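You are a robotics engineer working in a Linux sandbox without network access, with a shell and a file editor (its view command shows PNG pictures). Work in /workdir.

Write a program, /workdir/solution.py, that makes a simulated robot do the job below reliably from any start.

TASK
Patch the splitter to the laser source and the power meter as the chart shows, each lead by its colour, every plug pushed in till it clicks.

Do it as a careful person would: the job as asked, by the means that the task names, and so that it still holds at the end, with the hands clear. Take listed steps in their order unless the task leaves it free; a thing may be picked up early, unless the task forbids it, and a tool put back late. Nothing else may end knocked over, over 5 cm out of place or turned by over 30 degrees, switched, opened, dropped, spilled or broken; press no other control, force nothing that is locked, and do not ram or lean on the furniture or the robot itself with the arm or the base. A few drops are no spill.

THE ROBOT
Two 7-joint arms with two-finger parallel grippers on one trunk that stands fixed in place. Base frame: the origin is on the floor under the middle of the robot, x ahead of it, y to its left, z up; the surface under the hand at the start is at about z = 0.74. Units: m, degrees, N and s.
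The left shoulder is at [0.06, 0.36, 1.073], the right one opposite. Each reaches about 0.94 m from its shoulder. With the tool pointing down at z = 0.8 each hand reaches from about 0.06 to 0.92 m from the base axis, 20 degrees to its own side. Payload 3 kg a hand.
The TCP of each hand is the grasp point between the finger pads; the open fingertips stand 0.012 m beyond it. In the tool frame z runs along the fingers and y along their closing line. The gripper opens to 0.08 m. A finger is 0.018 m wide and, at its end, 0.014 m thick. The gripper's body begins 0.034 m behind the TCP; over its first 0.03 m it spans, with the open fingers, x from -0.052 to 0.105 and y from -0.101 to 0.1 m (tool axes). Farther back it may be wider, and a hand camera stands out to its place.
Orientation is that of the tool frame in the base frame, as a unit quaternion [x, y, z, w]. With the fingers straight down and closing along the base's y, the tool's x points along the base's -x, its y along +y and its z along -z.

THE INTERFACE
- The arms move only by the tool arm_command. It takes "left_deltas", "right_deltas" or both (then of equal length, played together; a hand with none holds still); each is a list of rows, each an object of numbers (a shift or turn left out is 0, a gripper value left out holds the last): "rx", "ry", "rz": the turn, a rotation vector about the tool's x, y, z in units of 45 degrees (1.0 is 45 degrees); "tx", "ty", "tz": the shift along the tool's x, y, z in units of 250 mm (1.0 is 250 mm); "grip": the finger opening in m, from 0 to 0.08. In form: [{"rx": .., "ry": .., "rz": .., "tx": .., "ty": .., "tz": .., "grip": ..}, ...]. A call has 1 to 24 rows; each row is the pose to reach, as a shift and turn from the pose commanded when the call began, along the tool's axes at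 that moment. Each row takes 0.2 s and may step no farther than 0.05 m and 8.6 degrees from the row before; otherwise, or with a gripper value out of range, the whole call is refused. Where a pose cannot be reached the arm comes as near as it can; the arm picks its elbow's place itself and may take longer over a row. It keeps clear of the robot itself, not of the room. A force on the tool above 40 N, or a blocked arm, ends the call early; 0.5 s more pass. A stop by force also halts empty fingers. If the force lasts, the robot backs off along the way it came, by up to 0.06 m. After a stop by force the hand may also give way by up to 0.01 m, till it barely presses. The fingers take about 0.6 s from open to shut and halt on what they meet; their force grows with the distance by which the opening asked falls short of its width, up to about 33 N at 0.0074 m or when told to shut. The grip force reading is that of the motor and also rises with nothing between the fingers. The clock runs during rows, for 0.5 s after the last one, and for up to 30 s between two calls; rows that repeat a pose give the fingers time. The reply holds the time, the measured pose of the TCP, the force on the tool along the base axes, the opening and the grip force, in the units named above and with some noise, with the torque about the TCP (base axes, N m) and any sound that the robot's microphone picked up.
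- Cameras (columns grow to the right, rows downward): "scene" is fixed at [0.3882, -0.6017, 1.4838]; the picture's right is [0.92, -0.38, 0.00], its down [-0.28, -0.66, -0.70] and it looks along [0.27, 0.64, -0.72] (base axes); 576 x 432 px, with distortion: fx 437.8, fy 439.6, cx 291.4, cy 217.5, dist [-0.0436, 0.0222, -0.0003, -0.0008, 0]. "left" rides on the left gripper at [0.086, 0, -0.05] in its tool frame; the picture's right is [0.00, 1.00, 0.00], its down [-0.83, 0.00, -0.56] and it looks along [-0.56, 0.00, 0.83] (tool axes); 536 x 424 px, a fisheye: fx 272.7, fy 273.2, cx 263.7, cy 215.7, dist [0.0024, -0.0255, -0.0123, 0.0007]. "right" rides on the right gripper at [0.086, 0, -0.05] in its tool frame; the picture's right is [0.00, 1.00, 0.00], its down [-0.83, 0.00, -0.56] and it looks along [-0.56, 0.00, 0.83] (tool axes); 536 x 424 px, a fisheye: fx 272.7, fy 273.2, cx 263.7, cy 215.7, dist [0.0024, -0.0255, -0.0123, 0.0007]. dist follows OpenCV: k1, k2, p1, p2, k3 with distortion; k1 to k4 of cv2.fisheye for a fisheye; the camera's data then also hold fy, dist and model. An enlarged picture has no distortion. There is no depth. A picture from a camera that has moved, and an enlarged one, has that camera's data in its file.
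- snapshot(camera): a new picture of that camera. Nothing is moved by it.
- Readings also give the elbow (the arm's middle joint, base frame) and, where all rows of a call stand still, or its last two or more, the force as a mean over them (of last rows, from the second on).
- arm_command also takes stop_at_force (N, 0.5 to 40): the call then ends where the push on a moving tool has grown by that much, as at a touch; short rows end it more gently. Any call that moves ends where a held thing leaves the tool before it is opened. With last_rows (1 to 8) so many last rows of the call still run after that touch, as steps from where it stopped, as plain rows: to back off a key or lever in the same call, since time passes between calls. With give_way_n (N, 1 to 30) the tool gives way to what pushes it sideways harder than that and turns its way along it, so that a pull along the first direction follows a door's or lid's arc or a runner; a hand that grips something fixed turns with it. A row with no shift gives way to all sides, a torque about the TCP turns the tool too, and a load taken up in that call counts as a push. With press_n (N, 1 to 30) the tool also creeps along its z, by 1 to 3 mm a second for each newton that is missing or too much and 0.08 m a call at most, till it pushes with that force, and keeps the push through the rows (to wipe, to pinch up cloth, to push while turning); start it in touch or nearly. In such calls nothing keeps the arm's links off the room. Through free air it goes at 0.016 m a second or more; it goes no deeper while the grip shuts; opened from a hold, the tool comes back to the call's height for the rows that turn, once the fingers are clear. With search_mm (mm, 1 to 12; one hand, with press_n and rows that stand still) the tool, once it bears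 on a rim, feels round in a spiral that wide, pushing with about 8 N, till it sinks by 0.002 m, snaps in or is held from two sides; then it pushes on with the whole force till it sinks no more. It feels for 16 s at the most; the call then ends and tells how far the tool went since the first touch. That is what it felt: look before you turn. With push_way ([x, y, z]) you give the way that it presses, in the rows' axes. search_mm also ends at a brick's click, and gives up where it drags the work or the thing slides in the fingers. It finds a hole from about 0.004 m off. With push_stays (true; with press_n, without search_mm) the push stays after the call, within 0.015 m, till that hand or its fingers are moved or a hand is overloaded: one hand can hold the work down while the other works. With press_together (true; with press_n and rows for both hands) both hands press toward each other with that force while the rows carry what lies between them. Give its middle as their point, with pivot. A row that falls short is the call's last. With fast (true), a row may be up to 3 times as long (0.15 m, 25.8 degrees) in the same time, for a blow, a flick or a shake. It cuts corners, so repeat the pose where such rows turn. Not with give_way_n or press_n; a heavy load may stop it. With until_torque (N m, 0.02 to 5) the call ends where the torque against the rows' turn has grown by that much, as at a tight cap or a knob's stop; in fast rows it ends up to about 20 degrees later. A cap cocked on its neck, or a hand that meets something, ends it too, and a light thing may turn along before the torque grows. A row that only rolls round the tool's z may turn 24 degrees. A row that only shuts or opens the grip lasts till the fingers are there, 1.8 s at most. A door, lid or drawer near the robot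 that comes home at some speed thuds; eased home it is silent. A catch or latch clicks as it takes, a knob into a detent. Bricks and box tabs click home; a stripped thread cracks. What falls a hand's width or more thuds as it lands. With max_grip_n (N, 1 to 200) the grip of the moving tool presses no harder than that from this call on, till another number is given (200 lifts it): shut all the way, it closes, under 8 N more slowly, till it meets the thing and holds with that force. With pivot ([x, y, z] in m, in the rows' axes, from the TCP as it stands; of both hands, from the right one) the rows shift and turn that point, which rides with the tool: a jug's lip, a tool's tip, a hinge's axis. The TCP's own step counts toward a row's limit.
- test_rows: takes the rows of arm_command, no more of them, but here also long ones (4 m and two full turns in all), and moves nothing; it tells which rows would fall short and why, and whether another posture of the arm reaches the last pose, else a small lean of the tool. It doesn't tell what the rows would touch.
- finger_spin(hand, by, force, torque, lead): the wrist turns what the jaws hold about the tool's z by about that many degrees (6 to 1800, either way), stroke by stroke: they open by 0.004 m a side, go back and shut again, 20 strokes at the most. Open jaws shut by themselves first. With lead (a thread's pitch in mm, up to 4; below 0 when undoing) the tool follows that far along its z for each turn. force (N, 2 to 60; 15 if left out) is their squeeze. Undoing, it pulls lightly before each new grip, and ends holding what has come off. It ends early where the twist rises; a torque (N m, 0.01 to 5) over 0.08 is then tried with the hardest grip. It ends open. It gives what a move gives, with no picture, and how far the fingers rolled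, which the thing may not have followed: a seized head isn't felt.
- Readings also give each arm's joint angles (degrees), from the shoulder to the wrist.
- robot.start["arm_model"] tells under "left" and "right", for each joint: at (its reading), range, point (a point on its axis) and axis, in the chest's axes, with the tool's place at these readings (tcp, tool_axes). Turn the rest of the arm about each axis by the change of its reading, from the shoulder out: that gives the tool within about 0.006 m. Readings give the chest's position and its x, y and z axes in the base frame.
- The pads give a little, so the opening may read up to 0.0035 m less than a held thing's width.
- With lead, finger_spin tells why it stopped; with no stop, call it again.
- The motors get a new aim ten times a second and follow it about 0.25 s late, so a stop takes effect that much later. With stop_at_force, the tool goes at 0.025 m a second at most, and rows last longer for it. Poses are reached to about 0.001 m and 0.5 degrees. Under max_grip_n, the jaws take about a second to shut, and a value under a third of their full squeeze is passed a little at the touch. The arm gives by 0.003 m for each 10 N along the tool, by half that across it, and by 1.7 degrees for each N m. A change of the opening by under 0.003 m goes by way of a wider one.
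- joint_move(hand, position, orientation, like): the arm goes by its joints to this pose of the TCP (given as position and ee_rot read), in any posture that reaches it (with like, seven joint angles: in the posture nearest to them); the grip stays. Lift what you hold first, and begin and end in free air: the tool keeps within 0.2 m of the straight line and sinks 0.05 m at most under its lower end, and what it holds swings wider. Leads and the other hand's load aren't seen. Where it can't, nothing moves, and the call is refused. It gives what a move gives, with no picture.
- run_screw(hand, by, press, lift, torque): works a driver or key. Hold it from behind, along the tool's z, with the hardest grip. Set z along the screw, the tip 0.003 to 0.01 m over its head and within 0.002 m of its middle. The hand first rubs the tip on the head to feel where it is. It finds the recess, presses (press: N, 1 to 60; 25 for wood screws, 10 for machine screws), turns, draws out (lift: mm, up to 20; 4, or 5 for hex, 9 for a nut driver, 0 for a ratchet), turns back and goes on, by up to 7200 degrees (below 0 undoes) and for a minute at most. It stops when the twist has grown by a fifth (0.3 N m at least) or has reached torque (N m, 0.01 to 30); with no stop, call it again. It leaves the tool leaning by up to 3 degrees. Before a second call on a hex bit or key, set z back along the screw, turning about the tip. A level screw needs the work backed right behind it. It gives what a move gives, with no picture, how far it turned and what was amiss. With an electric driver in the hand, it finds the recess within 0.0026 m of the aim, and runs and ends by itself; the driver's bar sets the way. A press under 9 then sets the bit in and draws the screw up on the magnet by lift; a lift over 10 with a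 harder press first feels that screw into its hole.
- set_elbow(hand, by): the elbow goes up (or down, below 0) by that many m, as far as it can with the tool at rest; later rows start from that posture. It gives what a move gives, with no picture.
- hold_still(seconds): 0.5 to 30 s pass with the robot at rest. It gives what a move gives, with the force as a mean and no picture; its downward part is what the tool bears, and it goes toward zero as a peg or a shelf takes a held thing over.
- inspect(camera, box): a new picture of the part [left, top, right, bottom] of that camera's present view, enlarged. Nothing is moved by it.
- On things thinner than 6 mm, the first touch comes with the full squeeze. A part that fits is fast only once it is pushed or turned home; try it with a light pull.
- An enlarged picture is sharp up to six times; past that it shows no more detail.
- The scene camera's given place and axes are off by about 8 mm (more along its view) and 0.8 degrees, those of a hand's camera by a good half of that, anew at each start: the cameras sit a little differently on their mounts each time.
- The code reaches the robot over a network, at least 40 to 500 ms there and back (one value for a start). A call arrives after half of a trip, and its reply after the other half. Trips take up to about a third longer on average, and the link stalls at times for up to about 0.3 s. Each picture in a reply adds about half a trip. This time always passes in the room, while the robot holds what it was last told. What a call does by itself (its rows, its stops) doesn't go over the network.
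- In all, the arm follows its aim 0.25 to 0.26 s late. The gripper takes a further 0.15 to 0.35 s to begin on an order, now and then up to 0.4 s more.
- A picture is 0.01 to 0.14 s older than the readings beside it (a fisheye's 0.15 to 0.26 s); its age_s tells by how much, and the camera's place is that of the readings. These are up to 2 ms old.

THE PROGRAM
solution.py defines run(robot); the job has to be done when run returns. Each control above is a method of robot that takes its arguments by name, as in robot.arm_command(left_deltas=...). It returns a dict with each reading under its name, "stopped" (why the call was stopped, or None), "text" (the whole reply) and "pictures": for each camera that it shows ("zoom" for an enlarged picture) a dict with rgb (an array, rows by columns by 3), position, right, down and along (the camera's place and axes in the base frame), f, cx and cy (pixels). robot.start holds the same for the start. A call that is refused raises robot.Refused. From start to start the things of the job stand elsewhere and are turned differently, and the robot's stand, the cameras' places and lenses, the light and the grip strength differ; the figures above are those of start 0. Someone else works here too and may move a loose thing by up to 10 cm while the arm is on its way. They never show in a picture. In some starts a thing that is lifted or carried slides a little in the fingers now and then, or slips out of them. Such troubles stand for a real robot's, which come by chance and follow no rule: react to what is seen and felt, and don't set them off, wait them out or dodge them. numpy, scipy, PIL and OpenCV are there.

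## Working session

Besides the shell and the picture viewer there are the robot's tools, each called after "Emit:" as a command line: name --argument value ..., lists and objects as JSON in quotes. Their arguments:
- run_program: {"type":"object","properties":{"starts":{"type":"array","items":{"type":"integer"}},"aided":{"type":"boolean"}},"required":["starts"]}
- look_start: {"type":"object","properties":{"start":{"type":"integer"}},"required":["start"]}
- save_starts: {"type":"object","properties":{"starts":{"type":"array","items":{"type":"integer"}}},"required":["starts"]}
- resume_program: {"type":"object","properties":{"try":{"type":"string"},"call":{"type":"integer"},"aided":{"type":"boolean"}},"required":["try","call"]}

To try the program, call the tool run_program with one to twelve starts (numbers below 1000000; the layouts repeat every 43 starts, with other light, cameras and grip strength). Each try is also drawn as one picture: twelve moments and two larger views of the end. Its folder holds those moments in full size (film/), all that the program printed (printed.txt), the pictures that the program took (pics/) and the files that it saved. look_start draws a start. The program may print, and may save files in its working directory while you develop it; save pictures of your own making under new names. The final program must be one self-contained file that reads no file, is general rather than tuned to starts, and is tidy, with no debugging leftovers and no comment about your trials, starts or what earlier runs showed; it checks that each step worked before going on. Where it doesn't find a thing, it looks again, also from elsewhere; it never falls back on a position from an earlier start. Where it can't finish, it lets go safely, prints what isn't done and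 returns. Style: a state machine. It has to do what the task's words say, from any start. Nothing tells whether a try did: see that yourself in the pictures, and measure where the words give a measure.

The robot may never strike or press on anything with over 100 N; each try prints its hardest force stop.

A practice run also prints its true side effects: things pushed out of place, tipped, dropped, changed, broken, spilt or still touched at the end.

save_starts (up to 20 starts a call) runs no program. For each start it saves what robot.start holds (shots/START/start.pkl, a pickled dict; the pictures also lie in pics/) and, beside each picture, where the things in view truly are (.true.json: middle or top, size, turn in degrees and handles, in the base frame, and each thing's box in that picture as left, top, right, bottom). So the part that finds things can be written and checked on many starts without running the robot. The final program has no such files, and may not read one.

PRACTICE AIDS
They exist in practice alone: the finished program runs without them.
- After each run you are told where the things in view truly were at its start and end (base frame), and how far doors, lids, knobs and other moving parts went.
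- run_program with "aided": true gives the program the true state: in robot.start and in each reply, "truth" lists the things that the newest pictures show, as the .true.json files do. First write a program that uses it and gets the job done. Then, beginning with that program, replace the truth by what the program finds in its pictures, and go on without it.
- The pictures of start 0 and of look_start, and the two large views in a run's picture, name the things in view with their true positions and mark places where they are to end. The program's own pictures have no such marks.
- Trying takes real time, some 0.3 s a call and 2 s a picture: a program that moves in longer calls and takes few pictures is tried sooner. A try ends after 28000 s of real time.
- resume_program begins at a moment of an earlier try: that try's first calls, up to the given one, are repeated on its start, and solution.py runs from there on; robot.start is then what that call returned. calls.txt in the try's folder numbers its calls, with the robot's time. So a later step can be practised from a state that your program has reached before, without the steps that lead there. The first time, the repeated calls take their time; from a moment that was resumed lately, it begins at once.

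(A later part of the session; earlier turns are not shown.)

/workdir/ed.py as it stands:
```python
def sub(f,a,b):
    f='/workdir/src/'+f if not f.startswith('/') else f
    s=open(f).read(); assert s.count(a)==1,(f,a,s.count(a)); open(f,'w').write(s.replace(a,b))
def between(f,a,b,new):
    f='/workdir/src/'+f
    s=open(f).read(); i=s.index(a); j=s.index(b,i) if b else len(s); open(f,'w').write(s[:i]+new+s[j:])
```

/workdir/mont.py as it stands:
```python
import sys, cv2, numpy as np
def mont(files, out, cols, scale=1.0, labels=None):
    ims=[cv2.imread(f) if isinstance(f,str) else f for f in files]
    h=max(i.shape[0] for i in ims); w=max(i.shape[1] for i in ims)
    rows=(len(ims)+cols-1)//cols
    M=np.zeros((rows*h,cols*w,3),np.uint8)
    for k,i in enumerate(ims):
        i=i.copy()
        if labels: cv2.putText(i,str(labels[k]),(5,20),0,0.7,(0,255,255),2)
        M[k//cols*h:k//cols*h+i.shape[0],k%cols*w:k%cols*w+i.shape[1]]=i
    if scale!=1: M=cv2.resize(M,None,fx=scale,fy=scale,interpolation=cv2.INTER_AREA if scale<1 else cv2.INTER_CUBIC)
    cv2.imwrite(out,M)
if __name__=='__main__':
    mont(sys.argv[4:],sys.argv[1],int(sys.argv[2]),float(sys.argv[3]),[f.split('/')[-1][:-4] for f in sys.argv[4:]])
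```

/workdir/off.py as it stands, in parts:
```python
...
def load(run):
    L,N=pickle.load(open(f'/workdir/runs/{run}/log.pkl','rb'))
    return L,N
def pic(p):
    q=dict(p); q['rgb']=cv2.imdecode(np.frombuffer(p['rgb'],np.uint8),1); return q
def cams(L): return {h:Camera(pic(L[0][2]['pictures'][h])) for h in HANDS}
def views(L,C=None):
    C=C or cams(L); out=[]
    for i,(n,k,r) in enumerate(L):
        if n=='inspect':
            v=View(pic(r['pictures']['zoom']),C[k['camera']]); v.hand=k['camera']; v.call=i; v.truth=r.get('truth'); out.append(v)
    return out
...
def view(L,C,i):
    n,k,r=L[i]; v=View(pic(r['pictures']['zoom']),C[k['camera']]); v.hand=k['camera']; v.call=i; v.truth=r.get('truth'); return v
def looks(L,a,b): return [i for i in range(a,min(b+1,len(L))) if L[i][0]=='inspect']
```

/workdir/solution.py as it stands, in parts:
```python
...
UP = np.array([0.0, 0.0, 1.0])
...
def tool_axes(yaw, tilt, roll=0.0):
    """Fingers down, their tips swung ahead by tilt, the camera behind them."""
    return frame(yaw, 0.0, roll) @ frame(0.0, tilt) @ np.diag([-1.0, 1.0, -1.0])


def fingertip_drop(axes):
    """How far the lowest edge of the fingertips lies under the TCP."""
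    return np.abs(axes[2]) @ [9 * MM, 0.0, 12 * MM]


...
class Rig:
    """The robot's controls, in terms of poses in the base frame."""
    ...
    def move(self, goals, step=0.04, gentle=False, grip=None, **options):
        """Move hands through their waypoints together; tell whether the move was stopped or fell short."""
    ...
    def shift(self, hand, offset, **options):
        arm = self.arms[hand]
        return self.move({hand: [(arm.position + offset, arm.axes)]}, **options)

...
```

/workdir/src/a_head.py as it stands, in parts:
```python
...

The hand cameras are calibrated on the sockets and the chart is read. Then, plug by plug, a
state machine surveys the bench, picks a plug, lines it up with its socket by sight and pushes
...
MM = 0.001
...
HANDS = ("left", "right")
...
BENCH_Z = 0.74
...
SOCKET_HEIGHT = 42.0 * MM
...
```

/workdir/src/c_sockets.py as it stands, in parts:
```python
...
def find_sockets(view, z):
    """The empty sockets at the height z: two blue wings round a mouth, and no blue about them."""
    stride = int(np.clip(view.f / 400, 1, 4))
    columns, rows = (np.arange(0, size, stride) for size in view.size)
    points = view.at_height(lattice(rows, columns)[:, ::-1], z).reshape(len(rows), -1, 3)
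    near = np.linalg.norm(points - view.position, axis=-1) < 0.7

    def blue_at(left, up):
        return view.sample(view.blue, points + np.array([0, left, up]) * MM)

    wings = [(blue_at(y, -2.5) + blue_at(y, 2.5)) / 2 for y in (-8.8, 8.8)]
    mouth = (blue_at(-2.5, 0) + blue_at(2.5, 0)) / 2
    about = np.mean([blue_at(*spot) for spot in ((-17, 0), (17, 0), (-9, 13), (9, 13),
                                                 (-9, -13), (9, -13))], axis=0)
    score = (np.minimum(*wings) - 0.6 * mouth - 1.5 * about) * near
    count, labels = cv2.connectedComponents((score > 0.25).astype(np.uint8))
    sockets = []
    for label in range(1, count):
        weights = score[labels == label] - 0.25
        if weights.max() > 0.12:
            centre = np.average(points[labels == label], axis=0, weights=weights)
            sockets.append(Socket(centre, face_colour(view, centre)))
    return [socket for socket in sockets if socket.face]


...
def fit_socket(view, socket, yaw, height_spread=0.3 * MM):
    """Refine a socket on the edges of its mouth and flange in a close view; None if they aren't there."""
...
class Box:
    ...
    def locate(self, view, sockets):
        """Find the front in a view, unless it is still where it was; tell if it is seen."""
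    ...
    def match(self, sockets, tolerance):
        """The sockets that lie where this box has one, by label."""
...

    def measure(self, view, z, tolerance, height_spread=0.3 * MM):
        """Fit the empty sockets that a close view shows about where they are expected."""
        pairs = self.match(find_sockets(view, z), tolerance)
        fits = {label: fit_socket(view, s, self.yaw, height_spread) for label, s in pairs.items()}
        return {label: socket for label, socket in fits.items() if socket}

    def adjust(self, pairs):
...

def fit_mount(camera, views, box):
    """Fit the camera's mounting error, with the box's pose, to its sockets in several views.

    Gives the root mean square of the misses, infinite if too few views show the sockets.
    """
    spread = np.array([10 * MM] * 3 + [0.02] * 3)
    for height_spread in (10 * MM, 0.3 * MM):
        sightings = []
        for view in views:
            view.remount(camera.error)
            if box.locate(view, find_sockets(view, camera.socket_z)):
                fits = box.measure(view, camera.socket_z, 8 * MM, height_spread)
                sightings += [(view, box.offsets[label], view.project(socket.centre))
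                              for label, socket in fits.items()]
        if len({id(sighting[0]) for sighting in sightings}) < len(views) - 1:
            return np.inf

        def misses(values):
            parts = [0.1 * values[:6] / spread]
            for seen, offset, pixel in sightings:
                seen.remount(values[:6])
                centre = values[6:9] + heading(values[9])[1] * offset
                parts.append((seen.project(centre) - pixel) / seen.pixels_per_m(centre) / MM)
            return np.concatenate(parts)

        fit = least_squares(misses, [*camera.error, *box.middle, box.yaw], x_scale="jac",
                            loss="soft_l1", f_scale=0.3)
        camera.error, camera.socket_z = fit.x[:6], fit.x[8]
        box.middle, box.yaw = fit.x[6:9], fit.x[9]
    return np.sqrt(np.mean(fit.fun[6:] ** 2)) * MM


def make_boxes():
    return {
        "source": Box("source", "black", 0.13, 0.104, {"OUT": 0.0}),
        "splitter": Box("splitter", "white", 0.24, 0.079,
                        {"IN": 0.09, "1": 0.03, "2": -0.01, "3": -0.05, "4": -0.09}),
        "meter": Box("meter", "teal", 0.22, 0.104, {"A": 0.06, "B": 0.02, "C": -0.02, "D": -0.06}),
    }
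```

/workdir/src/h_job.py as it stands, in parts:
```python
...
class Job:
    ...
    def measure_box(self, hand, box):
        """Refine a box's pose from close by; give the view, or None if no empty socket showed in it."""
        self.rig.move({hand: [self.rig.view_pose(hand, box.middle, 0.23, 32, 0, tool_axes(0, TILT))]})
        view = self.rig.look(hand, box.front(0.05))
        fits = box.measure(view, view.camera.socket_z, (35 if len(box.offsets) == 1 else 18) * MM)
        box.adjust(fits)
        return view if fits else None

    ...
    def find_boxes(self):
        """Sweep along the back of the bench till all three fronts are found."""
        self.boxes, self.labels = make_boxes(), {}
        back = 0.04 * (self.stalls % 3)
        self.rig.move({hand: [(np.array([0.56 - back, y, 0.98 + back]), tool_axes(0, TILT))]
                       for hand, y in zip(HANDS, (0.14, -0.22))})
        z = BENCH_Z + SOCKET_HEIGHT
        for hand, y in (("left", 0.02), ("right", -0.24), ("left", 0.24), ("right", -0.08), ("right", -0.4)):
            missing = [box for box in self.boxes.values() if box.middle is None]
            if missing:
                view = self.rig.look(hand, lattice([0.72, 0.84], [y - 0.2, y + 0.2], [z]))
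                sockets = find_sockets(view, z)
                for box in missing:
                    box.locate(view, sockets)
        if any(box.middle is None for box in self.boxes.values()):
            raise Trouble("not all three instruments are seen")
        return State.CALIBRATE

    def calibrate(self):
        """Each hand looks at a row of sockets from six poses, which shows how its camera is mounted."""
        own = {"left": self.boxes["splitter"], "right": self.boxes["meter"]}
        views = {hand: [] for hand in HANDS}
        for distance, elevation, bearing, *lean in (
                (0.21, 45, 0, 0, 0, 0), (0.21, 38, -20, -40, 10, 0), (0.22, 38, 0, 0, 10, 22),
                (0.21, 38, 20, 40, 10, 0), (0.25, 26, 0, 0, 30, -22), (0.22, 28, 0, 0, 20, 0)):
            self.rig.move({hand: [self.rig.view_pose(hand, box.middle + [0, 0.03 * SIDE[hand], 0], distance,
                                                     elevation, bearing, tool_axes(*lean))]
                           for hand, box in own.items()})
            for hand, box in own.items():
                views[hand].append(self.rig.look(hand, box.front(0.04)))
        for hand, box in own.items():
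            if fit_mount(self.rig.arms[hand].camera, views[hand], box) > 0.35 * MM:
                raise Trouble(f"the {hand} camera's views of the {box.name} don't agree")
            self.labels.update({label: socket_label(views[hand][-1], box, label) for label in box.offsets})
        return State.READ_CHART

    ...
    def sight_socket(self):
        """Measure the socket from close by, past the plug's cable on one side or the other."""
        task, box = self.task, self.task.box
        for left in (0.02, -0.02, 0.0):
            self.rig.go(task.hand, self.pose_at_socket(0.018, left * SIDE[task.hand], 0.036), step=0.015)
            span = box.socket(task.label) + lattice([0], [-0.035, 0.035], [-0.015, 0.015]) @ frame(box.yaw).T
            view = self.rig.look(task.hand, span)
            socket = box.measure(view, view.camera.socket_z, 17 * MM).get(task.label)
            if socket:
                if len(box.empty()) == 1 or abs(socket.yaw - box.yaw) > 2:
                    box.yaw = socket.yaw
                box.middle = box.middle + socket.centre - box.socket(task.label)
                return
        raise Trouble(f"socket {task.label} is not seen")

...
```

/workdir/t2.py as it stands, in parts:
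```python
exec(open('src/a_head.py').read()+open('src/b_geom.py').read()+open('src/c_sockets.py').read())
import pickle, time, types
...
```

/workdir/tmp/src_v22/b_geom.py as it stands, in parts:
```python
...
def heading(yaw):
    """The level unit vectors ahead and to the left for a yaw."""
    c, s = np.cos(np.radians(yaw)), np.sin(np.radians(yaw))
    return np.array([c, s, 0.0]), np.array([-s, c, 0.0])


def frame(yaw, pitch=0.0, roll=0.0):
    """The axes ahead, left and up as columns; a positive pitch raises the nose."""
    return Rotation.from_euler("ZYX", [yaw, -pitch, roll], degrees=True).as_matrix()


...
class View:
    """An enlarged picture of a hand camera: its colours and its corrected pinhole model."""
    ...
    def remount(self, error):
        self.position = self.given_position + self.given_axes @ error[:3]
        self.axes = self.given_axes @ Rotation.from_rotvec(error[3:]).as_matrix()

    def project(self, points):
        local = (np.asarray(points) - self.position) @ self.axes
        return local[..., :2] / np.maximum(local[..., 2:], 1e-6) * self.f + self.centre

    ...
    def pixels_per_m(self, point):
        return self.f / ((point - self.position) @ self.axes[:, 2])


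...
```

```bash
cd /workdir && ls runs | tail -30 && cat > q40.py <<'EOF'
from off import *
run=sys.argv[1]
L,N=load(run); C=cams(L)
s=[n for n in N if n['kind']=='state']
print([(n['name'],n['call']) for n in s[:8]])
st=[n for n in s if n['name']=='calibrate'][0]
print({k:(np.round(v[0],3),round(v[1],1)) for k,v in st['boxes'].items()})
e=s[s.index(st)+1]['call']
for i in looks(L,st['call']+1,e):
    v=view(L,C,i)
    for z in (0.782,):
        S=find_sockets(v,z)
        print(i,v.hand,z,[(s.face,np.round(s.centre[:2],3).tolist(), fit_socket(v,s,0,10*MM) is not None) for s in S])
EOF
python3 q40.py 023_start70; cat runs/023_start70/printed.txt | head -30
```

```text
019_start60
019_start62
020_start49
021_start49
022_start45
022_start49
022_start50
022_start52
022_start54
022_start55
022_start56
022_start57
022_start59
022_start60
022_start62
022_start63
023_start64
023_start65
023_start66
023_start67
023_start68
023_start69
023_start70
023_start71
023_start72
023_start73
023_start74
023_start75
024_start68
025_start68
[('find_boxes', 0), ('calibrate', 5), ('recover', 29), ('find_boxes', 29), ('calibrate', 34), ('recover', 58), ('find_boxes', 59), ('calibrate', 64)]
{'source': (array([0.777, 0.302, 0.782]), np.float64(0.0)), 'splitter': (array([0.792, 0.087, 0.782]), np.float64(0.1)), 'meter': (array([ 0.769, -0.176,  0.782]), np.float64(-3.6))}
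8 left 0.782 [('white', [0.793, -0.005], True), ('white', [0.793, 0.037], True), ('white', [0.793, 0.078], True), ('white', [0.792, 0.119], True), ('white', [0.792, 0.18], True)]
9 right 0.782 [('teal', [0.78, -0.229], True), ('teal', [0.782, -0.184], True), ('teal', [0.784, -0.139], True), ('teal', [0.787, -0.094], True)]
12 left 0.782 [('white', [0.79, 0.181], True), ('white', [0.791, 0.12], True), ('white', [0.791, 0.079], True), ('white', [0.791, 0.037], True), ('white', [0.791, -0.004], True)]
13 right 0.782 [('teal', [0.786, -0.097], True), ('teal', [0.784, -0.142], True), ('teal', [0.782, -0.187], True), ('teal', [0.779, -0.232], True)]
16 left 0.782 [('white', [0.79, 0.179], True), ('white', [0.79, 0.119], True), ('white', [0.79, 0.078], True), ('white', [0.791, 0.037], True), ('white', [0.791, -0.004], True)]
17 right 0.782 [('teal', [0.786, -0.1], True), ('teal', [0.784, -0.145], True), ('teal', [0.782, -0.189], True), ('teal', [0.78, -0.234], True)]
20 left 0.782 [('white', [0.796, -0.003], True), ('white', [0.796, 0.038], True), ('white', [0.795, 0.079], True), ('white', [0.795, 0.12], True), ('white', [0.795, 0.181], True)]
21 right 0.782 [('teal', [0.782, -0.225], True), ('teal', [0.784, -0.18], True), ('teal', [0.786, -0.135], True), ('teal', [0.788, -0.09], True)]
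24 left 0.782 [('white', [0.798, -0.006], True), ('white', [0.796, 0.036], True), ('white', [0.797, 0.078], True), ('white', [0.797, 0.12], True), ('white', [0.797, 0.182], True)]
25 right 0.782 [('teal', [0.782, -0.225], True), ('teal', [0.783, -0.18], True), ('teal', [0.785, -0.135], True), ('teal', [0.787, -0.091], True)]
28 left 0.782 [('white', [0.795, -0.005], True), ('white', [0.794, 0.036], True), ('white', [0.794, 0.078], True), ('white', [0.794, 0.119], True), ('white', [0.794, 0.181], True)]
29 right 0.782 [('teal', [0.786, -0.229], True), ('teal', [0.788, -0.183], True), ('teal', [0.789, -0.138], True), ('teal', [0.791, -0.092], True)]
CALIBRATE: the right camera's views of the meter don't agree
CALIBRATE: the right camera's views of the meter don't agree
CALIBRATE: the right camera's views of the meter don't agree
CALIBRATE: the right camera's views of the meter don't agree
CALIBRATE: the right camera's views of the meter don't agree
CALIBRATE: the right camera's views of the meter don't agree
CALIBRATE: the right camera's views of the meter don't agree
CALIBRATE: the right camera's views of the meter don't agree
CALIBRATE: the right camera's views of the meter don't agree
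CALIBRATE: the right camera's views of the meter don't agree
CALIBRATE: the right camera's views of the meter don't agree
CALIBRATE: the right camera's views of the meter don't agree
Not done: no plug in socket OUT, IN, 1, 2, 3, 4, A, B, C, D
began 01:59:16 real 921 cpu 251 calls 360
```

```bash
cd /workdir && cp -r src tmp/src_v23 && python3 - <<'EOF'
from ed import *
between('c_sockets.py','def fit_mount(','def make_boxes','''def fit_mount(camera, views, box):
    """Fit the camera's mounting error, with the box's pose, to its sockets in several views.

    Tells whether the views agree; only then are the camera and the box brought up to date.
    """
    spread = np.array([10 * MM] * 3 + [0.02] * 3)
    values = np.array([*camera.error, *box.middle[:2], camera.socket_z, box.yaw])
    for height_spread in (10 * MM, 0.3 * MM):
        sightings = []
        for view in views:
            view.remount(values[:6])
            sightings += [(view, box.offsets[label], view.project(socket.centre))
                          for label, socket in box.whole_row(view, values[8], values[9], height_spread).items()]
        if len(sightings) < (len(views) - 2) * len(box.offsets):
            return False

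        def misses(trial):
            parts = [0.1 * trial[:6] / spread]
            for seen, offset, pixel in sightings:
                seen.remount(trial[:6])
                centre = trial[6:9] + heading(trial[9])[1] * offset
                parts.append((seen.project(centre) - pixel) / seen.pixels_per_m(centre) / MM)
            return np.concatenate(parts)

        values = least_squares(misses, values, x_scale="jac", loss="soft_l1", f_scale=0.3).x
    if np.sqrt(np.mean(misses(values)[6:] ** 2)) > 0.35:
        return False
    camera.error, camera.socket_z, box.middle, box.yaw = values[:6], values[8], values[6:9], values[9]
    for view in views:
        view.remount(camera.error)
    return True


''')
sub('c_sockets.py','''    def measure(self, view, z, tolerance, height_spread=0.3 * MM):
        """Fit the empty sockets that a close view shows about where they are expected."""
        pairs = self.match(find_sockets(view, z), tolerance)
        fits = {label: fit_socket(view, s, self.yaw, height_spread) for label, s in pairs.items()}
        return {label: socket for label, socket in fits.items() if socket}
''','''    def measure(self, view, tolerance):
        """Fit the empty sockets that a close view shows about where they are expected."""
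        pairs = self.match(find_sockets(view, view.camera.socket_z), tolerance)
        fits = {label: fit_socket(view, socket, self.yaw) for label, socket in pairs.items()}
        return {label: socket for label, socket in fits.items() if socket}

    def whole_row(self, view, z, yaw, height_spread):
        """Fit the sockets and tell them by their order, wherever they seem to be; none unless all show."""
        fits = [fit_socket(view, s, yaw, height_spread) for s in find_sockets(view, z) if s.face == self.face]
        row = sorted(filter(None, fits), key=lambda socket: -socket.centre[1])
        return dict(zip(self.offsets, row)) if len(row) == len(self.offsets) else {}
''')
sub('h_job.py','box.measure(view, view.camera.socket_z, (35','box.measure(view, (35')
sub('h_job.py','box.measure(view, view.camera.socket_z, 17 * MM)','box.measure(view, 17 * MM)')
sub('h_job.py','if fit_mount(self.rig.arms[hand].camera, views[hand], box) > 0.35 * MM:','if not fit_mount(self.rig.arms[hand].camera, views[hand], box):')
sub('h_job.py','''        z = BENCH_Z + SOCKET_HEIGHT
        for hand, y in (("left", 0.02)''','''        z = BENCH_Z + SOCKET_HEIGHT + (0.0, 0.012, -0.012, 0.0)[self.stalls % 4]
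        for hand, y in (("left", 0.02)''')
EOF
cat > q41.py <<'EOF'
from off import *
from multiprocessing import Pool
import os
def one(run):
    try: L,N=load(run)
    except Exception: return ''
    C=cams(L)
    s=[n for n in N if n['kind']=='state']
    c=[n for n in s if n['name']=='calibrate']
    if not c or s[0]['name']!='find_boxes': return ''
    st=c[0]; nx=s[s.index(st)+1]; e=nx['call']
    B=make_boxes()
    for n,(m,y,p) in st['boxes'].items(): B[n].middle,B[n].yaw=m,y
    V=[view(L,C,i) for i in looks(L,st['call']+1,e)]
    out=run
    for h,b in (('left','splitter'),('right','meter')):
        vs=[v for v in V if v.hand==h]
        n1=[len(B[b].whole_row(v,0.782,B[b].yaw,10*MM))>0 for v in vs]
        ok=fit_mount(C[h],vs,B[b])
        n2=[len(B[b].whole_row(v,C[h].socket_z,B[b].yaw,.3*MM))>0 for v in vs]
        old=nx['cams'][h]
        out+=f' | {h[0]} {sum(n1)} {sum(n2)} {int(ok)} e {np.round(C[h].error[:3]*1e3,1)} {np.round(np.degrees(C[h].error[3:]),1)} z {C[h].socket_z*1e3:.1f} d {np.abs(C[h].error-old[0])[:3].max()*1e3:.2f}'
    return out
runs=sorted(r for r in os.listdir('runs') if r[:3]>=sys.argv[1])
seen={}
for r in runs: seen[r.split('_')[1]]=seen.get(r.split('_')[1]) or r
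with Pool(8) as p:
    for o in p.map(one,list(seen.values())):
        if o: print(o)
EOF
nproc; OMP_NUM_THREADS=1 OPENBLAS_NUM_THREADS=1 python3 q41.py 008
```

```text
2
015_start25 | l 6 6 1 e [-0.5  4.   4.2] [0.3 0.2 0.2] z 783.9 d 0.13 | r 6 6 1 e [ 1.3 -0.1 -2. ] [ 0.1 -0.3  0. ] z 784.1 d 0.14
016_start18 | l 6 6 1 e [ 1.6 -1.7 -5.9] [-0.   0.2  0.1] z 783.2 d 0.00 | r 6 6 1 e [ 0.6 -1.2 -0.8] [0.5 0.2 0.2] z 783.8 d 0.00
017_start45 | l 6 6 1 e [ 2.5 -2.3 -6.3] [-0.  -0.1 -0.1] z 783.3 d 0.00 | r 6 6 1 e [ 2.7 -3.7  0.2] [-0.6  0.2 -0.2] z 782.9 d 0.00
017_start49 | l 6 6 1 e [-3.9  1.3 11.6] [0.5 0.3 0.2] z 782.5 d 0.00 | r 6 6 1 e [ 2.8 -0.7  1.5] [ 0.1 -0.1 -0.2] z 783.6 d 0.00
017_start50 | l 6 6 1 e [2.  0.2 2.4] [ 0.3  0.6 -0. ] z 783.4 d 0.00 | r 6 6 1 e [ 2.2 -0.8  2.5] [-0.1 -0.1  0.1] z 784.1 d 0.00
017_start52 | l 6 6 1 e [2.6 3.8 1.2] [-0.   0.1  0.3] z 783.7 d 0.00 | r 6 6 1 e [ 1.8 -4.4  0.7] [-0.5  0.1 -0.1] z 783.7 d 0.00
017_start54 | l 6 6 1 e [-0.5 -0.3 -8.6] [ 0.3 -0.2 -0.1] z 783.2 d 0.00 | r 6 6 1 e [2.8 3.8 8.6] [-0.5  0.  -0.3] z 783.7 d 0.00
017_start55 | l 6 6 1 e [-3.  -0.2 -6.3] [0.  0.  0.2] z 782.9 d 0.00 | r 6 6 1 e [-1.8  1.1  1. ] [ 0.4 -0.   0.2] z 783.8 d 0.00
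017_start56 | l 6 6 1 e [ 3.9 -3.  -4.9] [-0.3  0.4  0.2] z 783.0 d 0.00 | r 6 6 1 e [ 2.7 -1.6  4.6] [-0.3  0.   0.3] z 784.4 d 0.00
017_start57 | l 6 6 1 e [ 3.6 -7.  -1.9] [ 0.3  0.  -0.4] z 783.1 d 0.00 | r 6 6 1 e [ 1.   0.8 -0.8] [-0.4 -0.1 -0.4] z 783.8 d 0.00
017_start59 | l 6 6 1 e [-5.2 -4.2  4.7] [-0.5  0.2  0.1] z 782.9 d 0.00 | r 6 6 1 e [ 1.1 -5.5 -5.1] [0.  0.  0.1] z 783.3 d 0.00
017_start60 | l 6 6 1 e [ 2.8 -0.9 -0.4] [ 0.1  0.2 -0.1] z 783.2 d 0.00 | r 6 6 1 e [ 1.9 -1.2  5. ] [ 0.3 -0.4 -0.1] z 783.5 d 0.00
017_start62 | l 6 6 1 e [-2.3  0.5  8.7] [ 0.2 -0.1  0. ] z 783.4 d 0.00 | r 6 6 1 e [ 4.7  0.4 -3.4] [0.1 0.1 0.2] z 784.2 d 0.00
017_start63 | l 6 6 1 e [-0.6 -3.7 -1.6] [ 0.  -0.4  0. ] z 783.3 d 0.00 | r 6 6 1 e [1.7 4.2 3.8] [-0.3 -0.5  0.4] z 784.1 d 0.00
023_start64 | l 6 6 1 e [-3.1 -3.1 -1.3] [0.3 0.2 0.1] z 783.6 d 0.00 | r 6 6 1 e [-0.8  0.  -0.4] [-0.1 -0.2  0.3] z 783.9 d 0.00
023_start65 | l 6 6 1 e [ 2.2  1.5 -2.6] [-0.2 -0.3 -0.3] z 782.9 d 0.00 | r 6 6 1 e [  0.7   1.9 -10.9] [-0.1 -0.2  0.1] z 783.9 d 0.00
023_start66 | l 6 6 1 e [-1.4  5.2  6.1] [ 0.   0.4 -0.4] z 783.5 d 0.00 | r 6 6 1 e [ 3.2 -1.8  6.7] [-0.  -0.   0.2] z 783.4 d 0.00
023_start67 | l 6 6 1 e [-1.   1.9  4.7] [0.5 0.8 0.1] z 783.3 d 0.00 | r 6 6 1 e [5.8 3.7 1.1] [-0.5  0.1  0.1] z 783.6 d 0.00
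023_start68 | l 6 6 1 e [0.2 5.4 1.5] [ 0. -0.  0.] z 783.3 d 0.00 | r 6 6 1 e [-2.1 -3.4 -1.1] [-0.1  0.1  0.4] z 783.8 d 0.00
023_start69 | l 6 6 1 e [-2.5 -1.9 -3.3] [0.2 0.  0.1] z 783.1 d 0.00 | r 6 6 1 e [ 0.4 -4.2 -0.8] [0.4 0.4 0.1] z 783.6 d 0.00
023_start70 | l 6 6 1 e [2.  0.2 2.4] [ 0.   0.6 -0.2] z 783.5 d 0.00 | r 6 6 1 e [ 2.  -4.7 12.3] [ 0.1 -0.2  0.3] z 783.8 d 59.96
023_start71 | l 6 6 1 e [ 3.5  3.9 -5.8] [ 1.  -0.2 -0.1] z 783.7 d 0.00 | r 6 6 1 e [-3.5  4.6  5.2] [-0.4  0.2 -0.3] z 784.1 d 0.00
023_start72 | l 6 6 1 e [-1.7 -2.6 -3.2] [ 0.2 -0.   0.4] z 783.5 d 0.00 | r 6 6 1 e [-3.6 -1.1 -0.2] [ 0.3 -0.3 -0.5] z 783.6 d 0.00
023_start73 | l 6 6 1 e [ 2.1 -0.2 -2.2] [ 0.4  0.2 -0.1] z 783.7 d 0.00 | r 6 6 1 e [-0.9 -2.3 -4.1] [ 0.1 -0.4 -0.2] z 783.6 d 0.00
023_start74 | l 6 6 1 e [ 0.3  0.7 -7.2] [ 0.4  0.2 -0.4] z 782.9 d 0.00 | r 6 6 1 e [-1.1  3.9  0.6] [-0.3 -0.  -0.2] z 783.6 d 0.00
023_start75 | l 6 6 1 e [-3.1 -7.   4.9] [0.2 0.3 0.1] z 783.6 d 0.01 | r 6 6 1 e [ 1.8 -2.  -1.2] [ 0.   0.3 -0.1] z 783.9 d 0.00
```

```bash
cd /workdir && cat > q42.py <<'EOF'
from off import *
def go(run,total):
    L,N=load(run); C=cams(L)
    s=[n for n in N if n['kind']=='state']
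    st=[n for n in s if n['name']=='calibrate'][0]; nx=s[s.index(st)+1]
    true={h:nx['cams'][h][0][:3] for h in HANDS}
    if run.endswith('70'): true['right']=np.array([2,-4.7,12.3])*MM
    def vw(i):
        n,k,r=L[i]; p=pic(r['pictures']['zoom']); h=k['camera']
        A=np.array([p['right'],p['down'],p['along']]).T
        p['position']=np.array(p['position'])+A@(true[h]-np.array(total)*MM)
        v=View(p,C[h]); v.hand=h; return v
    out=f'{run} {total}: '
    for dz in (0,0.012,-0.012):
        B=make_boxes()
        for i in looks(L,1,st['call']):
            v=vw(i); S=find_sockets(v,0.782+dz)
            for b in B.values():
                if b.middle is None: b.locate(v,S)
        out+=str([None if b.middle is None else int(round(1e3*np.linalg.norm((b.middle-st['boxes'][n][0])[1]))) for n,b in B.items()])
    B=make_boxes()
    for n,(m,y,p) in st['boxes'].items(): B[n].middle,B[n].yaw=m,y
    V=[vw(i) for i in looks(L,st['call']+1,nx['call'])]
    for h,b in (('left','splitter'),('right','meter')):
        vs=[v for v in V if v.hand==h]
        n1=sum(len(B[b].whole_row(v,0.782,B[b].yaw,10*MM))>0 for v in vs)
        ok=fit_mount(C[h],vs,B[b])
        out+=f' | {n1} {ok} {np.round(C[h].error[:3]*1e3,1)}'
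    print(out,flush=True)
for run in ('023_start70','023_start65','017_start54'):
    for total in ((0,0,18),(0,0,-18),(0,10,12),(0,-10,12),(0,10,-12),(0,-10,-12),(10,0,0)): go(run,total)
EOF
python3 q42.py
```

```text
023_start70 (0, 0, 18): [9, 1, 11][0, 3, 6][18, None, 27] | 6 True [ 0.  0. 18.] | 6 True [-0. -0. 18.]
023_start70 (0, 0, -18): [7, 5, 18][16, None, 34][2, 2, 1] | 6 True [  0.   0. -18.] | 6 True [ -0.  -0. -18.]
023_start70 (0, 10, 12): [0, 3, 5][9, 6, 22][9, 1, 11] | 6 True [ 0. 10. 12.] | 6 True [-0. 10. 12.]
023_start70 (0, -10, 12): [12, 4, 17][3, 1, 1][21, None, 33] | 6 True [  0. -10.  12.] | 5 True [ -0. -10.  12.]
023_start70 (0, 10, -12): [10, 8, 24][20, None, 41][1, 3, 8] | 3 False [0. 0. 0.] | 6 True [ -0.  10. -12.]
023_start70 (0, -10, -12): [2, 2, 2][7, 5, 18][11, 2, 14] | 6 True [  0. -10. -12.] | 6 True [ -0. -10. -12.]
023_start70 (10, 0, 0): [9, 8, 6][18, 4, 10][0, 11, 23] | 6 True [10.  0. -0.] | 6 True [10. -0. -0.]
023_start65 (0, 0, 18): [13, 0, 16][3, 2, 0][22, None, 32] | 6 True [ 0.  0. 18.] | 6 True [ 0. -0. 18.]
023_start65 (0, 0, -18): [4, 4, 13][14, None, 29][6, 2, 4] | 5 True [  0.   0. -18.] | 6 True [ -0.   0. -18.]
023_start65 (0, 10, 12): [4, 2, 0][6, None, 16][13, 0, 17] | 6 True [-0. 10. 12.] | 6 True [ 0. 10. 12.]
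023_start65 (0, -10, 12): [16, 1, 22][7, 1, 6][26, None, 38] | 6 True [  0. -10.  12.] | 6 True [  0. -10.  12.]
023_start65 (0, 10, -12): [8, None, 19][17, None, 32][2, 2, 3] | 6 True [  0.  10. -12.] | 6 True [ -0.  10. -12.]
023_start65 (0, -10, -12): [5, 2, 3][4, 4, 13][15, 0, 19] | 6 True [  0. -10. -12.] | 6 True [ -0. -10. -12.]
023_start65 (10, 0, 0): [6, 8, 12][15, None, 5][4, 10, 28] | 6 True [10.  0. -0.] | 6 True [10.  0.  0.]
017_start54 (0, 0, 18): [4, 11, 0][0, 3, 4][7, 20, 1] | 6 True [-0.  0. 18.] | 6 True [ 0.  0. 18.]
017_start54 (0, 0, -18): [2, 4, 6][5, 20, None][1, 5, 3] | 6 True [  0.  -0. -18.] | 6 True [ -0.   0. -18.]
017_start54 (0, 10, 12): [0, 3, 4][3, 5, 7][4, 12, 0] | 6 True [-0. 10. 12.] | 6 True [ 0. 10. 12.]
017_start54 (0, -10, 12): [5, 15, 1][2, 6, 2][8, 13, 6] | 6 True [  0. -10.  12.] | 6 True [  0. -10.  12.]
017_start54 (0, 10, -12): [3, 7, 8][7, 23, None][0, 2, 4] | 6 True [ -0.  10. -12.] | 6 True [ -0.  10. -12.]
017_start54 (0, -10, -12): [1, 5, 3][2, 4, 6][5, 13, 0] | 6 True [  0. -10. -12.] | 6 True [ -0. -10. -12.]
017_start54 (10, 0, 0): [9, 14, 7][13, 5, 3][6, 21, 10] | 6 True [10. -0. -0.] | 6 True [10.  0.  0.]
```

```bash
cd /workdir && python3 - <<'EOF'
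from ed import *
sub('c_sockets.py','for height_spread in (10 * MM, 0.3 * MM):','for height_spread, fewest_views in ((10 * MM, 3), (0.3 * MM, 4)):')
sub('c_sockets.py','if len(sightings) < (len(views) - 2) * len(box.offsets):','if len(sightings) < fewest_views * len(box.offsets):')
EOF
cat q31.py q32.py; cat > q43.py <<'EOF'
from off import *
import os
rows=[]
for run in sorted(os.listdir('runs')):
    if run[:3] not in('022','023','019','018','017'): continue
    try: L,N=load(run)
    except Exception: continue
    for j,n in enumerate(N):
        if n['kind']=='state' and n['name']=='push':
            h=[m for m in N[:j] if m['kind']=='held'][-1]; t=[m for m in N[:j] if m['kind']=='task'][-1]
            e=[m for m in N[j+1:] if m['kind'] in('push','trouble')]
            if not e: continue
            e=e[0]; hand=t['hand']; c=n['call']
            box=[b for nm,b in n['boxes'].items() if t['label'] in make_boxes()[nm].offsets][0]
            a=heading(box[1])[0]
            p0=np.array([x[2] for x in L[:c+1] if hand+'_position' in x[2]][-1][hand+'_position'])
            r=L[c+1][2]; d=h['miss'][0]+(np.array(r[hand+'_position'])-p0)@a
            f=np.array(r[hand+'_contact_force'])@frame(box[1])
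            feel=any('search_mm' in L[i][1] for i in range(c+1,e['call']+1))
            rows.append((run,c,t['label'],t['grip']['along']*1e3,h['miss'][1]*1e3,h['miss'][2]*1e3,bool(r['stopped']),d*1e3,*f,feel,e.get('next')=='RELEASE',e['call']-c,h['plug']['pitch'],h['dyaw']))
pickle.dump(rows,open('tmp/pushes.pkl','wb'))
A=np.array([r[3:] for r in rows],float)
print(len(A))
for lo,hi in((-5,2),(-9,-5),(-13,-9),(-17,-13),(-21,-17)):
    m=(A[:,0]>lo)&(A[:,0]<=hi); B=A[m]
    print(lo,hi,m.sum(),'stopped',B[:,3].mean().round(2),'depth pct',np.percentile(B[:,4],[0,5,25,50,75,100]).round(1),'feel',B[:,8].mean().round(2),'ok',B[:,9].mean().round(2),'F',np.median(B[:,5:8],0).round(1))
B=A[A[:,0]>-9]
for zl in np.arange(-0.5,1.1,0.2):
    m=(B[:,2]>=zl)&(B[:,2]<zl+0.2)
    if m.any(): print(f'z {zl:.1f} n {m.sum()} stopped {B[m,3].mean():.2f} depth<3 {(B[m,4]<3).mean():.2f} feel {B[m,8].mean():.2f} Fz {np.median(B[m,7]):.2f} Fy {np.median(B[m,6]):.2f}')
for r in rows:
    if r[3]<-9: print(r[0],r[1],r[2],np.round(np.array(r[3:],float),1))
EOF
python3 q43.py
```

```text
from off import *
import json
def boxes_of(s):
    B=make_boxes(); got={}
    for f in glob.glob(f'shots/{s}/pics/*.true.json'):
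        for t in json.load(open(f))['things']:
            for k,n in (('source','source'),('meter','meter'),('splitter','splitter')):
                if k in t['name'] and 'yaw' in t: got[n]=t
    for n,t in got.items():
        c=np.array(t['centre']); yaw=t['yaw']+90; B[n].yaw=yaw; B[n].middle=np.r_[(c-heading(yaw)[0]*0.067)[:2],0.782]
    return B,got
def need(box,label,boxes,margin,tilt=20):
    for along in np.arange(1,-40,-1)*MM:
        pose=(box.socket(label) + frame(box.yaw) @ [along - NOSE_END, 0, GRIP_DROP], tool_axes(box.yaw, tilt))
        if not any(o.encloses(hand_points(pose,0.009),margin) for o in boxes if o is not box): return round(along/MM)
if __name__=='__main__':
  for s in range(40):
    B,got=boxes_of(s); B={n:b for n,b in B.items() if n in got}
    r={l:need(b,l,B.values(),0) for b in B.values() for l in b.offsets}
    r={l:v for l,v in r.items() if v<-3}
    print(s,'' if len(B)==3 else list(B),r or '',end='; ')
from q31 import *
seen={}
for run in sorted(glob.glob('/workdir/runs/0[0-9][0-9]_*'))[::-1]:
    run=run.split('/')[-1]; s=int(run.split('start')[1])%43
    if s in seen: continue
    try: L,N=load(run); n=[n for n in N if n['kind']=='state' and n['name']=='survey'][0]; B=make_boxes()
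    except Exception as e: continue
    for k,(m,y,p) in n['boxes'].items(): B[k].middle,B[k].yaw=m,y
    r={l:(need(b,l,B.values(),0),need(b,l,B.values(),0,25)) for b in B.values() for l in b.offsets}
    seen[s]={l:v for l,v in r.items() if v[0]<-3}
print({s:seen[s] for s in sorted(seen)})
350
-5 2 295 stopped 0.49 depth pct [-1.   0.3  4.   4.8  5.1  6.5] feel 0.19 ok 1.0 F [-1.5 -0.  -0.2]
-9 -5 21 stopped 0.24 depth pct [-0.1 -0.1  4.4  5.   5.4  6. ] feel 0.1 ok 1.0 F [-2.6 -0.4 -0.2]
-13 -9 16 stopped 0.25 depth pct [-0.3  2.8  4.3  4.6  5.   5.6] feel 0.06 ok 1.0 F [-2.8 -0.2  0.3]
-17 -13 9 stopped 0.22 depth pct [2.8 3.3 4.4 4.8 5.3 5.5] feel 0.11 ok 0.89 F [-2.4 -0.4  0.3]
-21 -17 9 stopped 0.56 depth pct [1.2 1.5 2.6 3.5 5.  5.6] feel 0.56 ok 0.44 F [-1.9 -0.2  0.4]
z -0.5 n 4 stopped 0.75 depth<3 0.50 feel 0.50 Fz 0.55 Fy -0.52
z -0.3 n 47 stopped 0.51 depth<3 0.28 feel 0.23 Fz 0.20 Fy -0.28
z -0.1 n 55 stopped 0.49 depth<3 0.15 feel 0.15 Fz -0.10 Fy 0.07
z 0.1 n 63 stopped 0.51 depth<3 0.27 feel 0.25 Fz 0.00 Fy 0.19
z 0.3 n 58 stopped 0.55 depth<3 0.14 feel 0.14 Fz -0.45 Fy 0.09
z 0.5 n 55 stopped 0.36 depth<3 0.15 feel 0.15 Fz -0.10 Fy -0.22
z 0.7 n 27 stopped 0.41 depth<3 0.11 feel 0.11 Fz -0.70 Fy -0.28
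z 0.9 n 7 stopped 0.29 depth<3 0.29 feel 0.29 Fz -0.60 Fy -0.40
017_start45 513 IN [-11.    0.1   0.5   0.    4.6  -3.3  -0.4   0.4   0.    1.    4.    0.7   0.1]
017_start50 300 C [-11.   -0.5   0.6   0.    5.   -2.6   1.5   0.6   0.    1.    4.    0.2  -0.4]
017_start50 470 2 [-15.    0.2   0.7   0.    5.5  -1.3   0.5  -0.4   0.    1.    4.    0.2  -0.1]
017_start52 405 2 [-15.   -0.4  -0.1   0.    4.2  -3.4  -2.6  -0.2   0.    1.    5.   -0.1  -0.2]
017_start52 450 IN [-11.    0.2  -0.1   0.    4.7  -3.3  -1.7   0.7   0.    1.    5.    0.1   0.2]
017_start54 781 IN [-11.    0.1  -0.    0.    4.4  -3.4   0.8   0.2   0.    1.    4.    0.8  -0.1]
017_start55 524 3 [-15.    0.5   0.2   0.    4.7  -3.8  -0.6   1.    0.    1.    4.   -0.1   0.1]
017_start59 227 4 [-11.   -0.4  -0.2   0.    5.6  -4.6  -0.7  -1.1   0.    1.    4.   -0.3   0.2]
017_start60 765 A [-19.    0.   -0.1   0.    4.7  -3.2  -0.1   0.    0.    1.    4.   -0.2   0.1]
017_start62 707 2 [-15.   -0.1   0.7   0.    5.2  -2.8  -1.7   0.3   0.    1.    5.    0.2  -0.1]
017_start63 344 IN [-15.   -0.1   0.7   1.    4.4  -1.5   0.5   0.1   0.    1.    4.    0.2   0.2]
022_start45 672 IN [-11.   -0.6   0.2   0.    5.1  -4.   -0.2  -0.2   0.    1.    4.   -0.1  -0.4]
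022_start52 627 IN [-11.    0.3   0.9   0.    4.1  -2.5  -1.8   0.    0.    1.    5.   -0.    0.1]
022_start56 504 3 [-11.    0.1   1.    1.    4.4   0.   -0.1   0.6   0.    1.    5.    0.2   0.2]
022_start62 149 D [-15.   -0.3   0.9   0.    4.8  -2.4   0.3   0.3   0.    1.    4.    0.4  -0.4]
022_start62 383 3 [-15.   -0.3   0.1   0.    5.5  -3.1  -1.2   1.4   0.    1.    5.    0.1   0.2]
022_start63 391 1 [-11.   -0.5  -0.    1.    4.3   2.7  -0.7  -0.2   0.    1.    5.    0.   -0.2]
022_start63 773 IN [-15.   -0.    0.1   1.    2.8  -1.4  -0.4   0.4   1.    0.    5.   -0.7  -0.2]
022_start63 797 IN [-15.    0.1  -0.2   0.    5.3  -0.1  -0.1  -0.2   0.    1.    7.   -0.3  -0.2]
023_start64 98 4 [-11.    0.1   0.9   0.    4.7  -2.9   1.2   1.1   0.    1.    4.   -0.    0.2]
023_start65 184 4 [-19.   -0.3   0.7   1.    3.3  -0.8   0.3  -1.1   1.    0.    5.    0.2   0.1]
023_start66 111 D [-11.    0.6  -0.2   0.    5.2  -2.1   0.   -0.3   0.    1.    5.    0.1  -0. ]
023_start66 565 IN [-19.    0.    0.4   0.    5.6  -1.9  -0.5   0.7   0.    1.    6.    0.3   0.2]
023_start67 162 4 [-11.    0.4   0.1   1.   -0.3  -1.   -0.   -0.6   1.    1.    2.    0.2  -0.3]
023_start68 150 D [-11.    0.7   0.9   1.    3.8  -0.   -0.2  -1.3   0.    1.    5.    0.4   0.2]
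023_start68 630 IN [-19.   -0.5   0.6   1.    3.5  -1.3  -0.6   0.6   1.    0.    5.   -0.2  -0.2]
023_start68 685 IN [-19.    0.5   0.5   1.    2.6  -2.3  -0.5   0.8   1.    0.    6.   -0.   -0.2]
023_start68 877 IN [-19.   -0.4   0.8   1.    2.   -1.3  -1.2   0.4   1.    0.    3.    0.2  -0.1]
023_start69 183 D [-19.    0.3  -0.4   1.    1.2   0.3   0.4   0.4   1.    0.    3.   -0.1   0. ]
023_start69 208 D [-19.   -0.1   0.2   0.    5.2  -4.    0.9   0.    0.    1.    5.    0.1  -0.1]
023_start71 148 4 [-11.   -0.4   0.7   0.    4.9  -2.8   1.1   0.8   0.    1.    4.    0.    0.1]
023_start74 710 IN [-19.    0.4   0.4   0.    5.   -3.4  -0.2   0.3   0.    1.    5.    0.3  -0.3]
023_start75 101 4 [-11.    0.5  -0.4   0.    4.5  -3.   -1.    1.5   0.    1.    5.   -0.1  -0.1]
023_start75 148 D [-11.    0.3   0.6   0.    5.4  -4.3  -0.9   1.1   0.    1.    4.    0.1  -0.2]
```

```bash
cd /workdir && python3 q32.py; cat runs/025_start68/printed.txt | head -40
```

```text
{0: {}, 1: {}, 2: {'IN': (-7, -4)}, 4: {'IN': (-6, -3)}, 6: {}, 7: {}, 9: {'IN': (-7, -3)}, 11: {}, 12: {}, 13: {}, 14: {}, 16: {}, 17: {}, 18: {'4': (-13, -10)}, 19: {}, 20: {'IN': (-12, -8)}, 21: {'4': (-5, -2)}, 22: {}, 23: {'IN': (-14, -11)}, 24: {}, 25: {'IN': (-15, -11)}, 26: {}, 28: {'4': (-6, -3)}, 29: {}, 30: {}, 31: {'IN': (-16, -12)}, 32: {'3': (-4, -1), '4': (-8, -4)}}
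0 -2.5 [-4.6  0.4 -2.9] -0.2 -> [ 1.9 -0.4 -4. ] True [ 0.1  0.7 -0.3] [0.766, 0.085, 0.779] 90 [0.775, 0.783]
0 -2 [-4.5  0.  -1. ] -0.6 -> [ 4.8 -0.1 -1.4] True [ 0.4  0.2 -0.2] [0.769, 0.085, 0.781] 92 [0.777, 0.786]
0 -1.5 [-3.9 -0.3 -1. ] 1.8 -> [ 4.7 -0.5 -0.6] True [ 0.9 -0.7  0.1] [0.769, 0.085, 0.781] 92 [0.776, 0.786]
0 -1 [-4.  -0.3 -1.3] -0.0 -> [ 4.1 -0.1 -0.9] True [-0.4  0.1  0.3] [0.769, 0.085, 0.781] 92 [0.777, 0.786]
0 -0.5 [-4.1  0.3 -0. ] 1.1 -> [ 4.2 -0.2 -0.7] True [-0.8 -0.2  0.3] [0.769, 0.085, 0.781] 93 [0.776, 0.786]
0 0 [-4.  -0.4 -1. ] -0.9 -> [ 4.4  0.2 -0.9] True [-0.4 -0.2  0.5] [0.769, 0.085, 0.782] 90 [0.778, 0.786]
0 0.5 [-4.1  0.8  0.2] 0.3 -> [4.5 0.7 0. ] True [ 0.8 -1.4 -0.8] [0.769, 0.085, 0.782] 90 [0.778, 0.786]
0 1 [-4.7 -0.2  1. ] -0.5 -> [ 1.6 -1.8  0.3] True [-0.3  0.3  0.8] [0.767, 0.083, 0.782] 90 [0.779, 0.786]
-1.5 -1 [-5.2 -1.8 -0.8] -0.0 -> [ 1.4 -2.3 -1.5] True [-0.1  0.  -0.6] [0.767, 0.083, 0.781] 91 [0.776, 0.785]
-1 -1 [-4.6 -0.5 -0.9] 0.5 -> [ 1.9 -0.9 -1.5] True [ 0.6 -0.5 -0.1] [0.767, 0.084, 0.781] 93 [0.775, 0.786]
1 -1 [-3.4  1.8 -0.6] 2.9 -> [ 1.1  2.1 -0.4] True [-1.1 -0.3 -0.1] [0.767, 0.087, 0.78] 93 [0.775, 0.785]
1.5 -1 [-4.3  1.4 -0.6] 0.2 -> [ 3.6  1.2 -0.9] True [-0.4 -0.5 -2. ] [0.769, 0.086, 0.782] 90 [0.778, 0.786]
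```

```bash
cd /workdir && cat > tmp/probe.py <<'EOF'


def run(robot):
    rig=Rig(robot); arm=rig.arms['left']
    T={t['name']:t for t in robot.start['truth']} if isinstance(robot.start['truth'],list) else {t['name']:t for t in robot.start['truth']['things']}
    s=[t for n,t in T.items() if 'source' in n and 'yaw' in t][0]; print(s)
    yaw=s['yaw']+90; F=frame(yaw); c=np.array(s['centre']); corner=c+F@[-0.065,0.065,0]; corner[2]=0.792
    rig.move({'left':[(corner+F@[-0.06,0.05,0.1],tool_axes(yaw,20))]},grip={'left':0.009})
    for tilt in (20,25):
        for d in (0.035,0.055,0.075,0.09,0.098):
            A=tool_axes(yaw,tilt)
            rig.move({'left':[(corner+F@[-0.016,d,0],A)]},step=0.02); rig.go('left',(corner+F@[-0.016,d,0],A))
            st=rig.shift('left',F[:,0]*0.035,step=0.001,stop_at_force=2)
            print(tilt,d,st,np.round((arm.measured_position-corner)@F*1e3,1),arm.force)
            rig.move({'left':[(corner+F@[-0.016,d,0],A)]},step=0.02)
    for tilt in (20,25,28,31,34):
        A=tool_axes(0,tilt); p=np.array([0.66,0.47,0.775])
        rig.move({'left':[(p,A)]},step=0.02)
        st=rig.shift('left',-UP*0.03,step=0.001,stop_at_force=2)
        print(tilt,st,np.round((arm.measured_position[2]-0.74-fingertip_drop(A))*1e3,1),arm.force)
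        rig.move({'left':[(p,A)]},step=0.02)
EOF
cat src/*.py tmp/probe.py > solution.py; python3 -c "
import json,glob
for f in glob.glob('shots/25/pics/*scene.true.json'):
    for t in json.load(open(f))['things']: print(t)
" | cut -c1-250 | head -8
```

```text
{'name': 'yellow test lead', 'centre': [0.584, 0.195, 0.742], 'corners': [[0.508, 0.21, 0.741], [0.538, 0.132, 0.741], [0.688, 0.213, 0.744], [0.664, 0.263, 0.744]], 'top_z': 0.744, 'box': [201, 169, 242, 231]}
{'name': 'yellow plug', 'centre': [0.686, 0.274, 0.744], 'size': [0.009, 0.007, 0.057], 'yaw': -65.0, 'tilt': 90, 'foot_top_z': [0.74, 0.747], 'box': [210, 149, 213, 158]}
{'name': 'yellow plug', 'centre': [0.71, 0.223, 0.744], 'size': [0.009, 0.007, 0.057], 'yaw': -65.0, 'tilt': 90, 'foot_top_z': [0.74, 0.747], 'box': [229, 149, 232, 169]}
{'name': 'blue test lead', 'centre': [0.542, -0.245, 0.742], 'corners': [[0.477, -0.203, 0.741], [0.483, -0.294, 0.741], [0.645, -0.268, 0.744], [0.642, -0.212, 0.744]], 'top_z': 0.744, 'box': [332, 243, 379, 309]}
{'name': 'blue plug', 'centre': [0.666, -0.211, 0.744], 'size': [0.009, 0.007, 0.057], 'yaw': -87.0, 'tilt': 90, 'foot_top_z': [0.74, 0.747], 'box': [359, 224, 368, 243]}
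{'name': 'blue plug', 'centre': [0.669, -0.267, 0.744], 'size': [0.009, 0.007, 0.057], 'yaw': -87.0, 'tilt': 90, 'foot_top_z': [0.74, 0.747], 'box': [378, 232, 387, 251]}
{'name': 'orange test lead', 'centre': [0.561, 0.029, 0.742], 'corners': [[0.489, 0.001, 0.741], [0.658, -0.011, 0.744], [0.665, 0.044, 0.744], [0.505, 0.083, 0.741]], 'top_z': 0.744, 'box': [244, 199, 297, 261]}
{'name': 'orange plug', 'centre': [0.689, 0.041, 0.744], 'size': [0.009, 0.007, 0.057], 'yaw': -97.0, 'tilt': 90, 'foot_top_z': [0.74, 0.747], 'box': [280, 181, 291, 199]}
```

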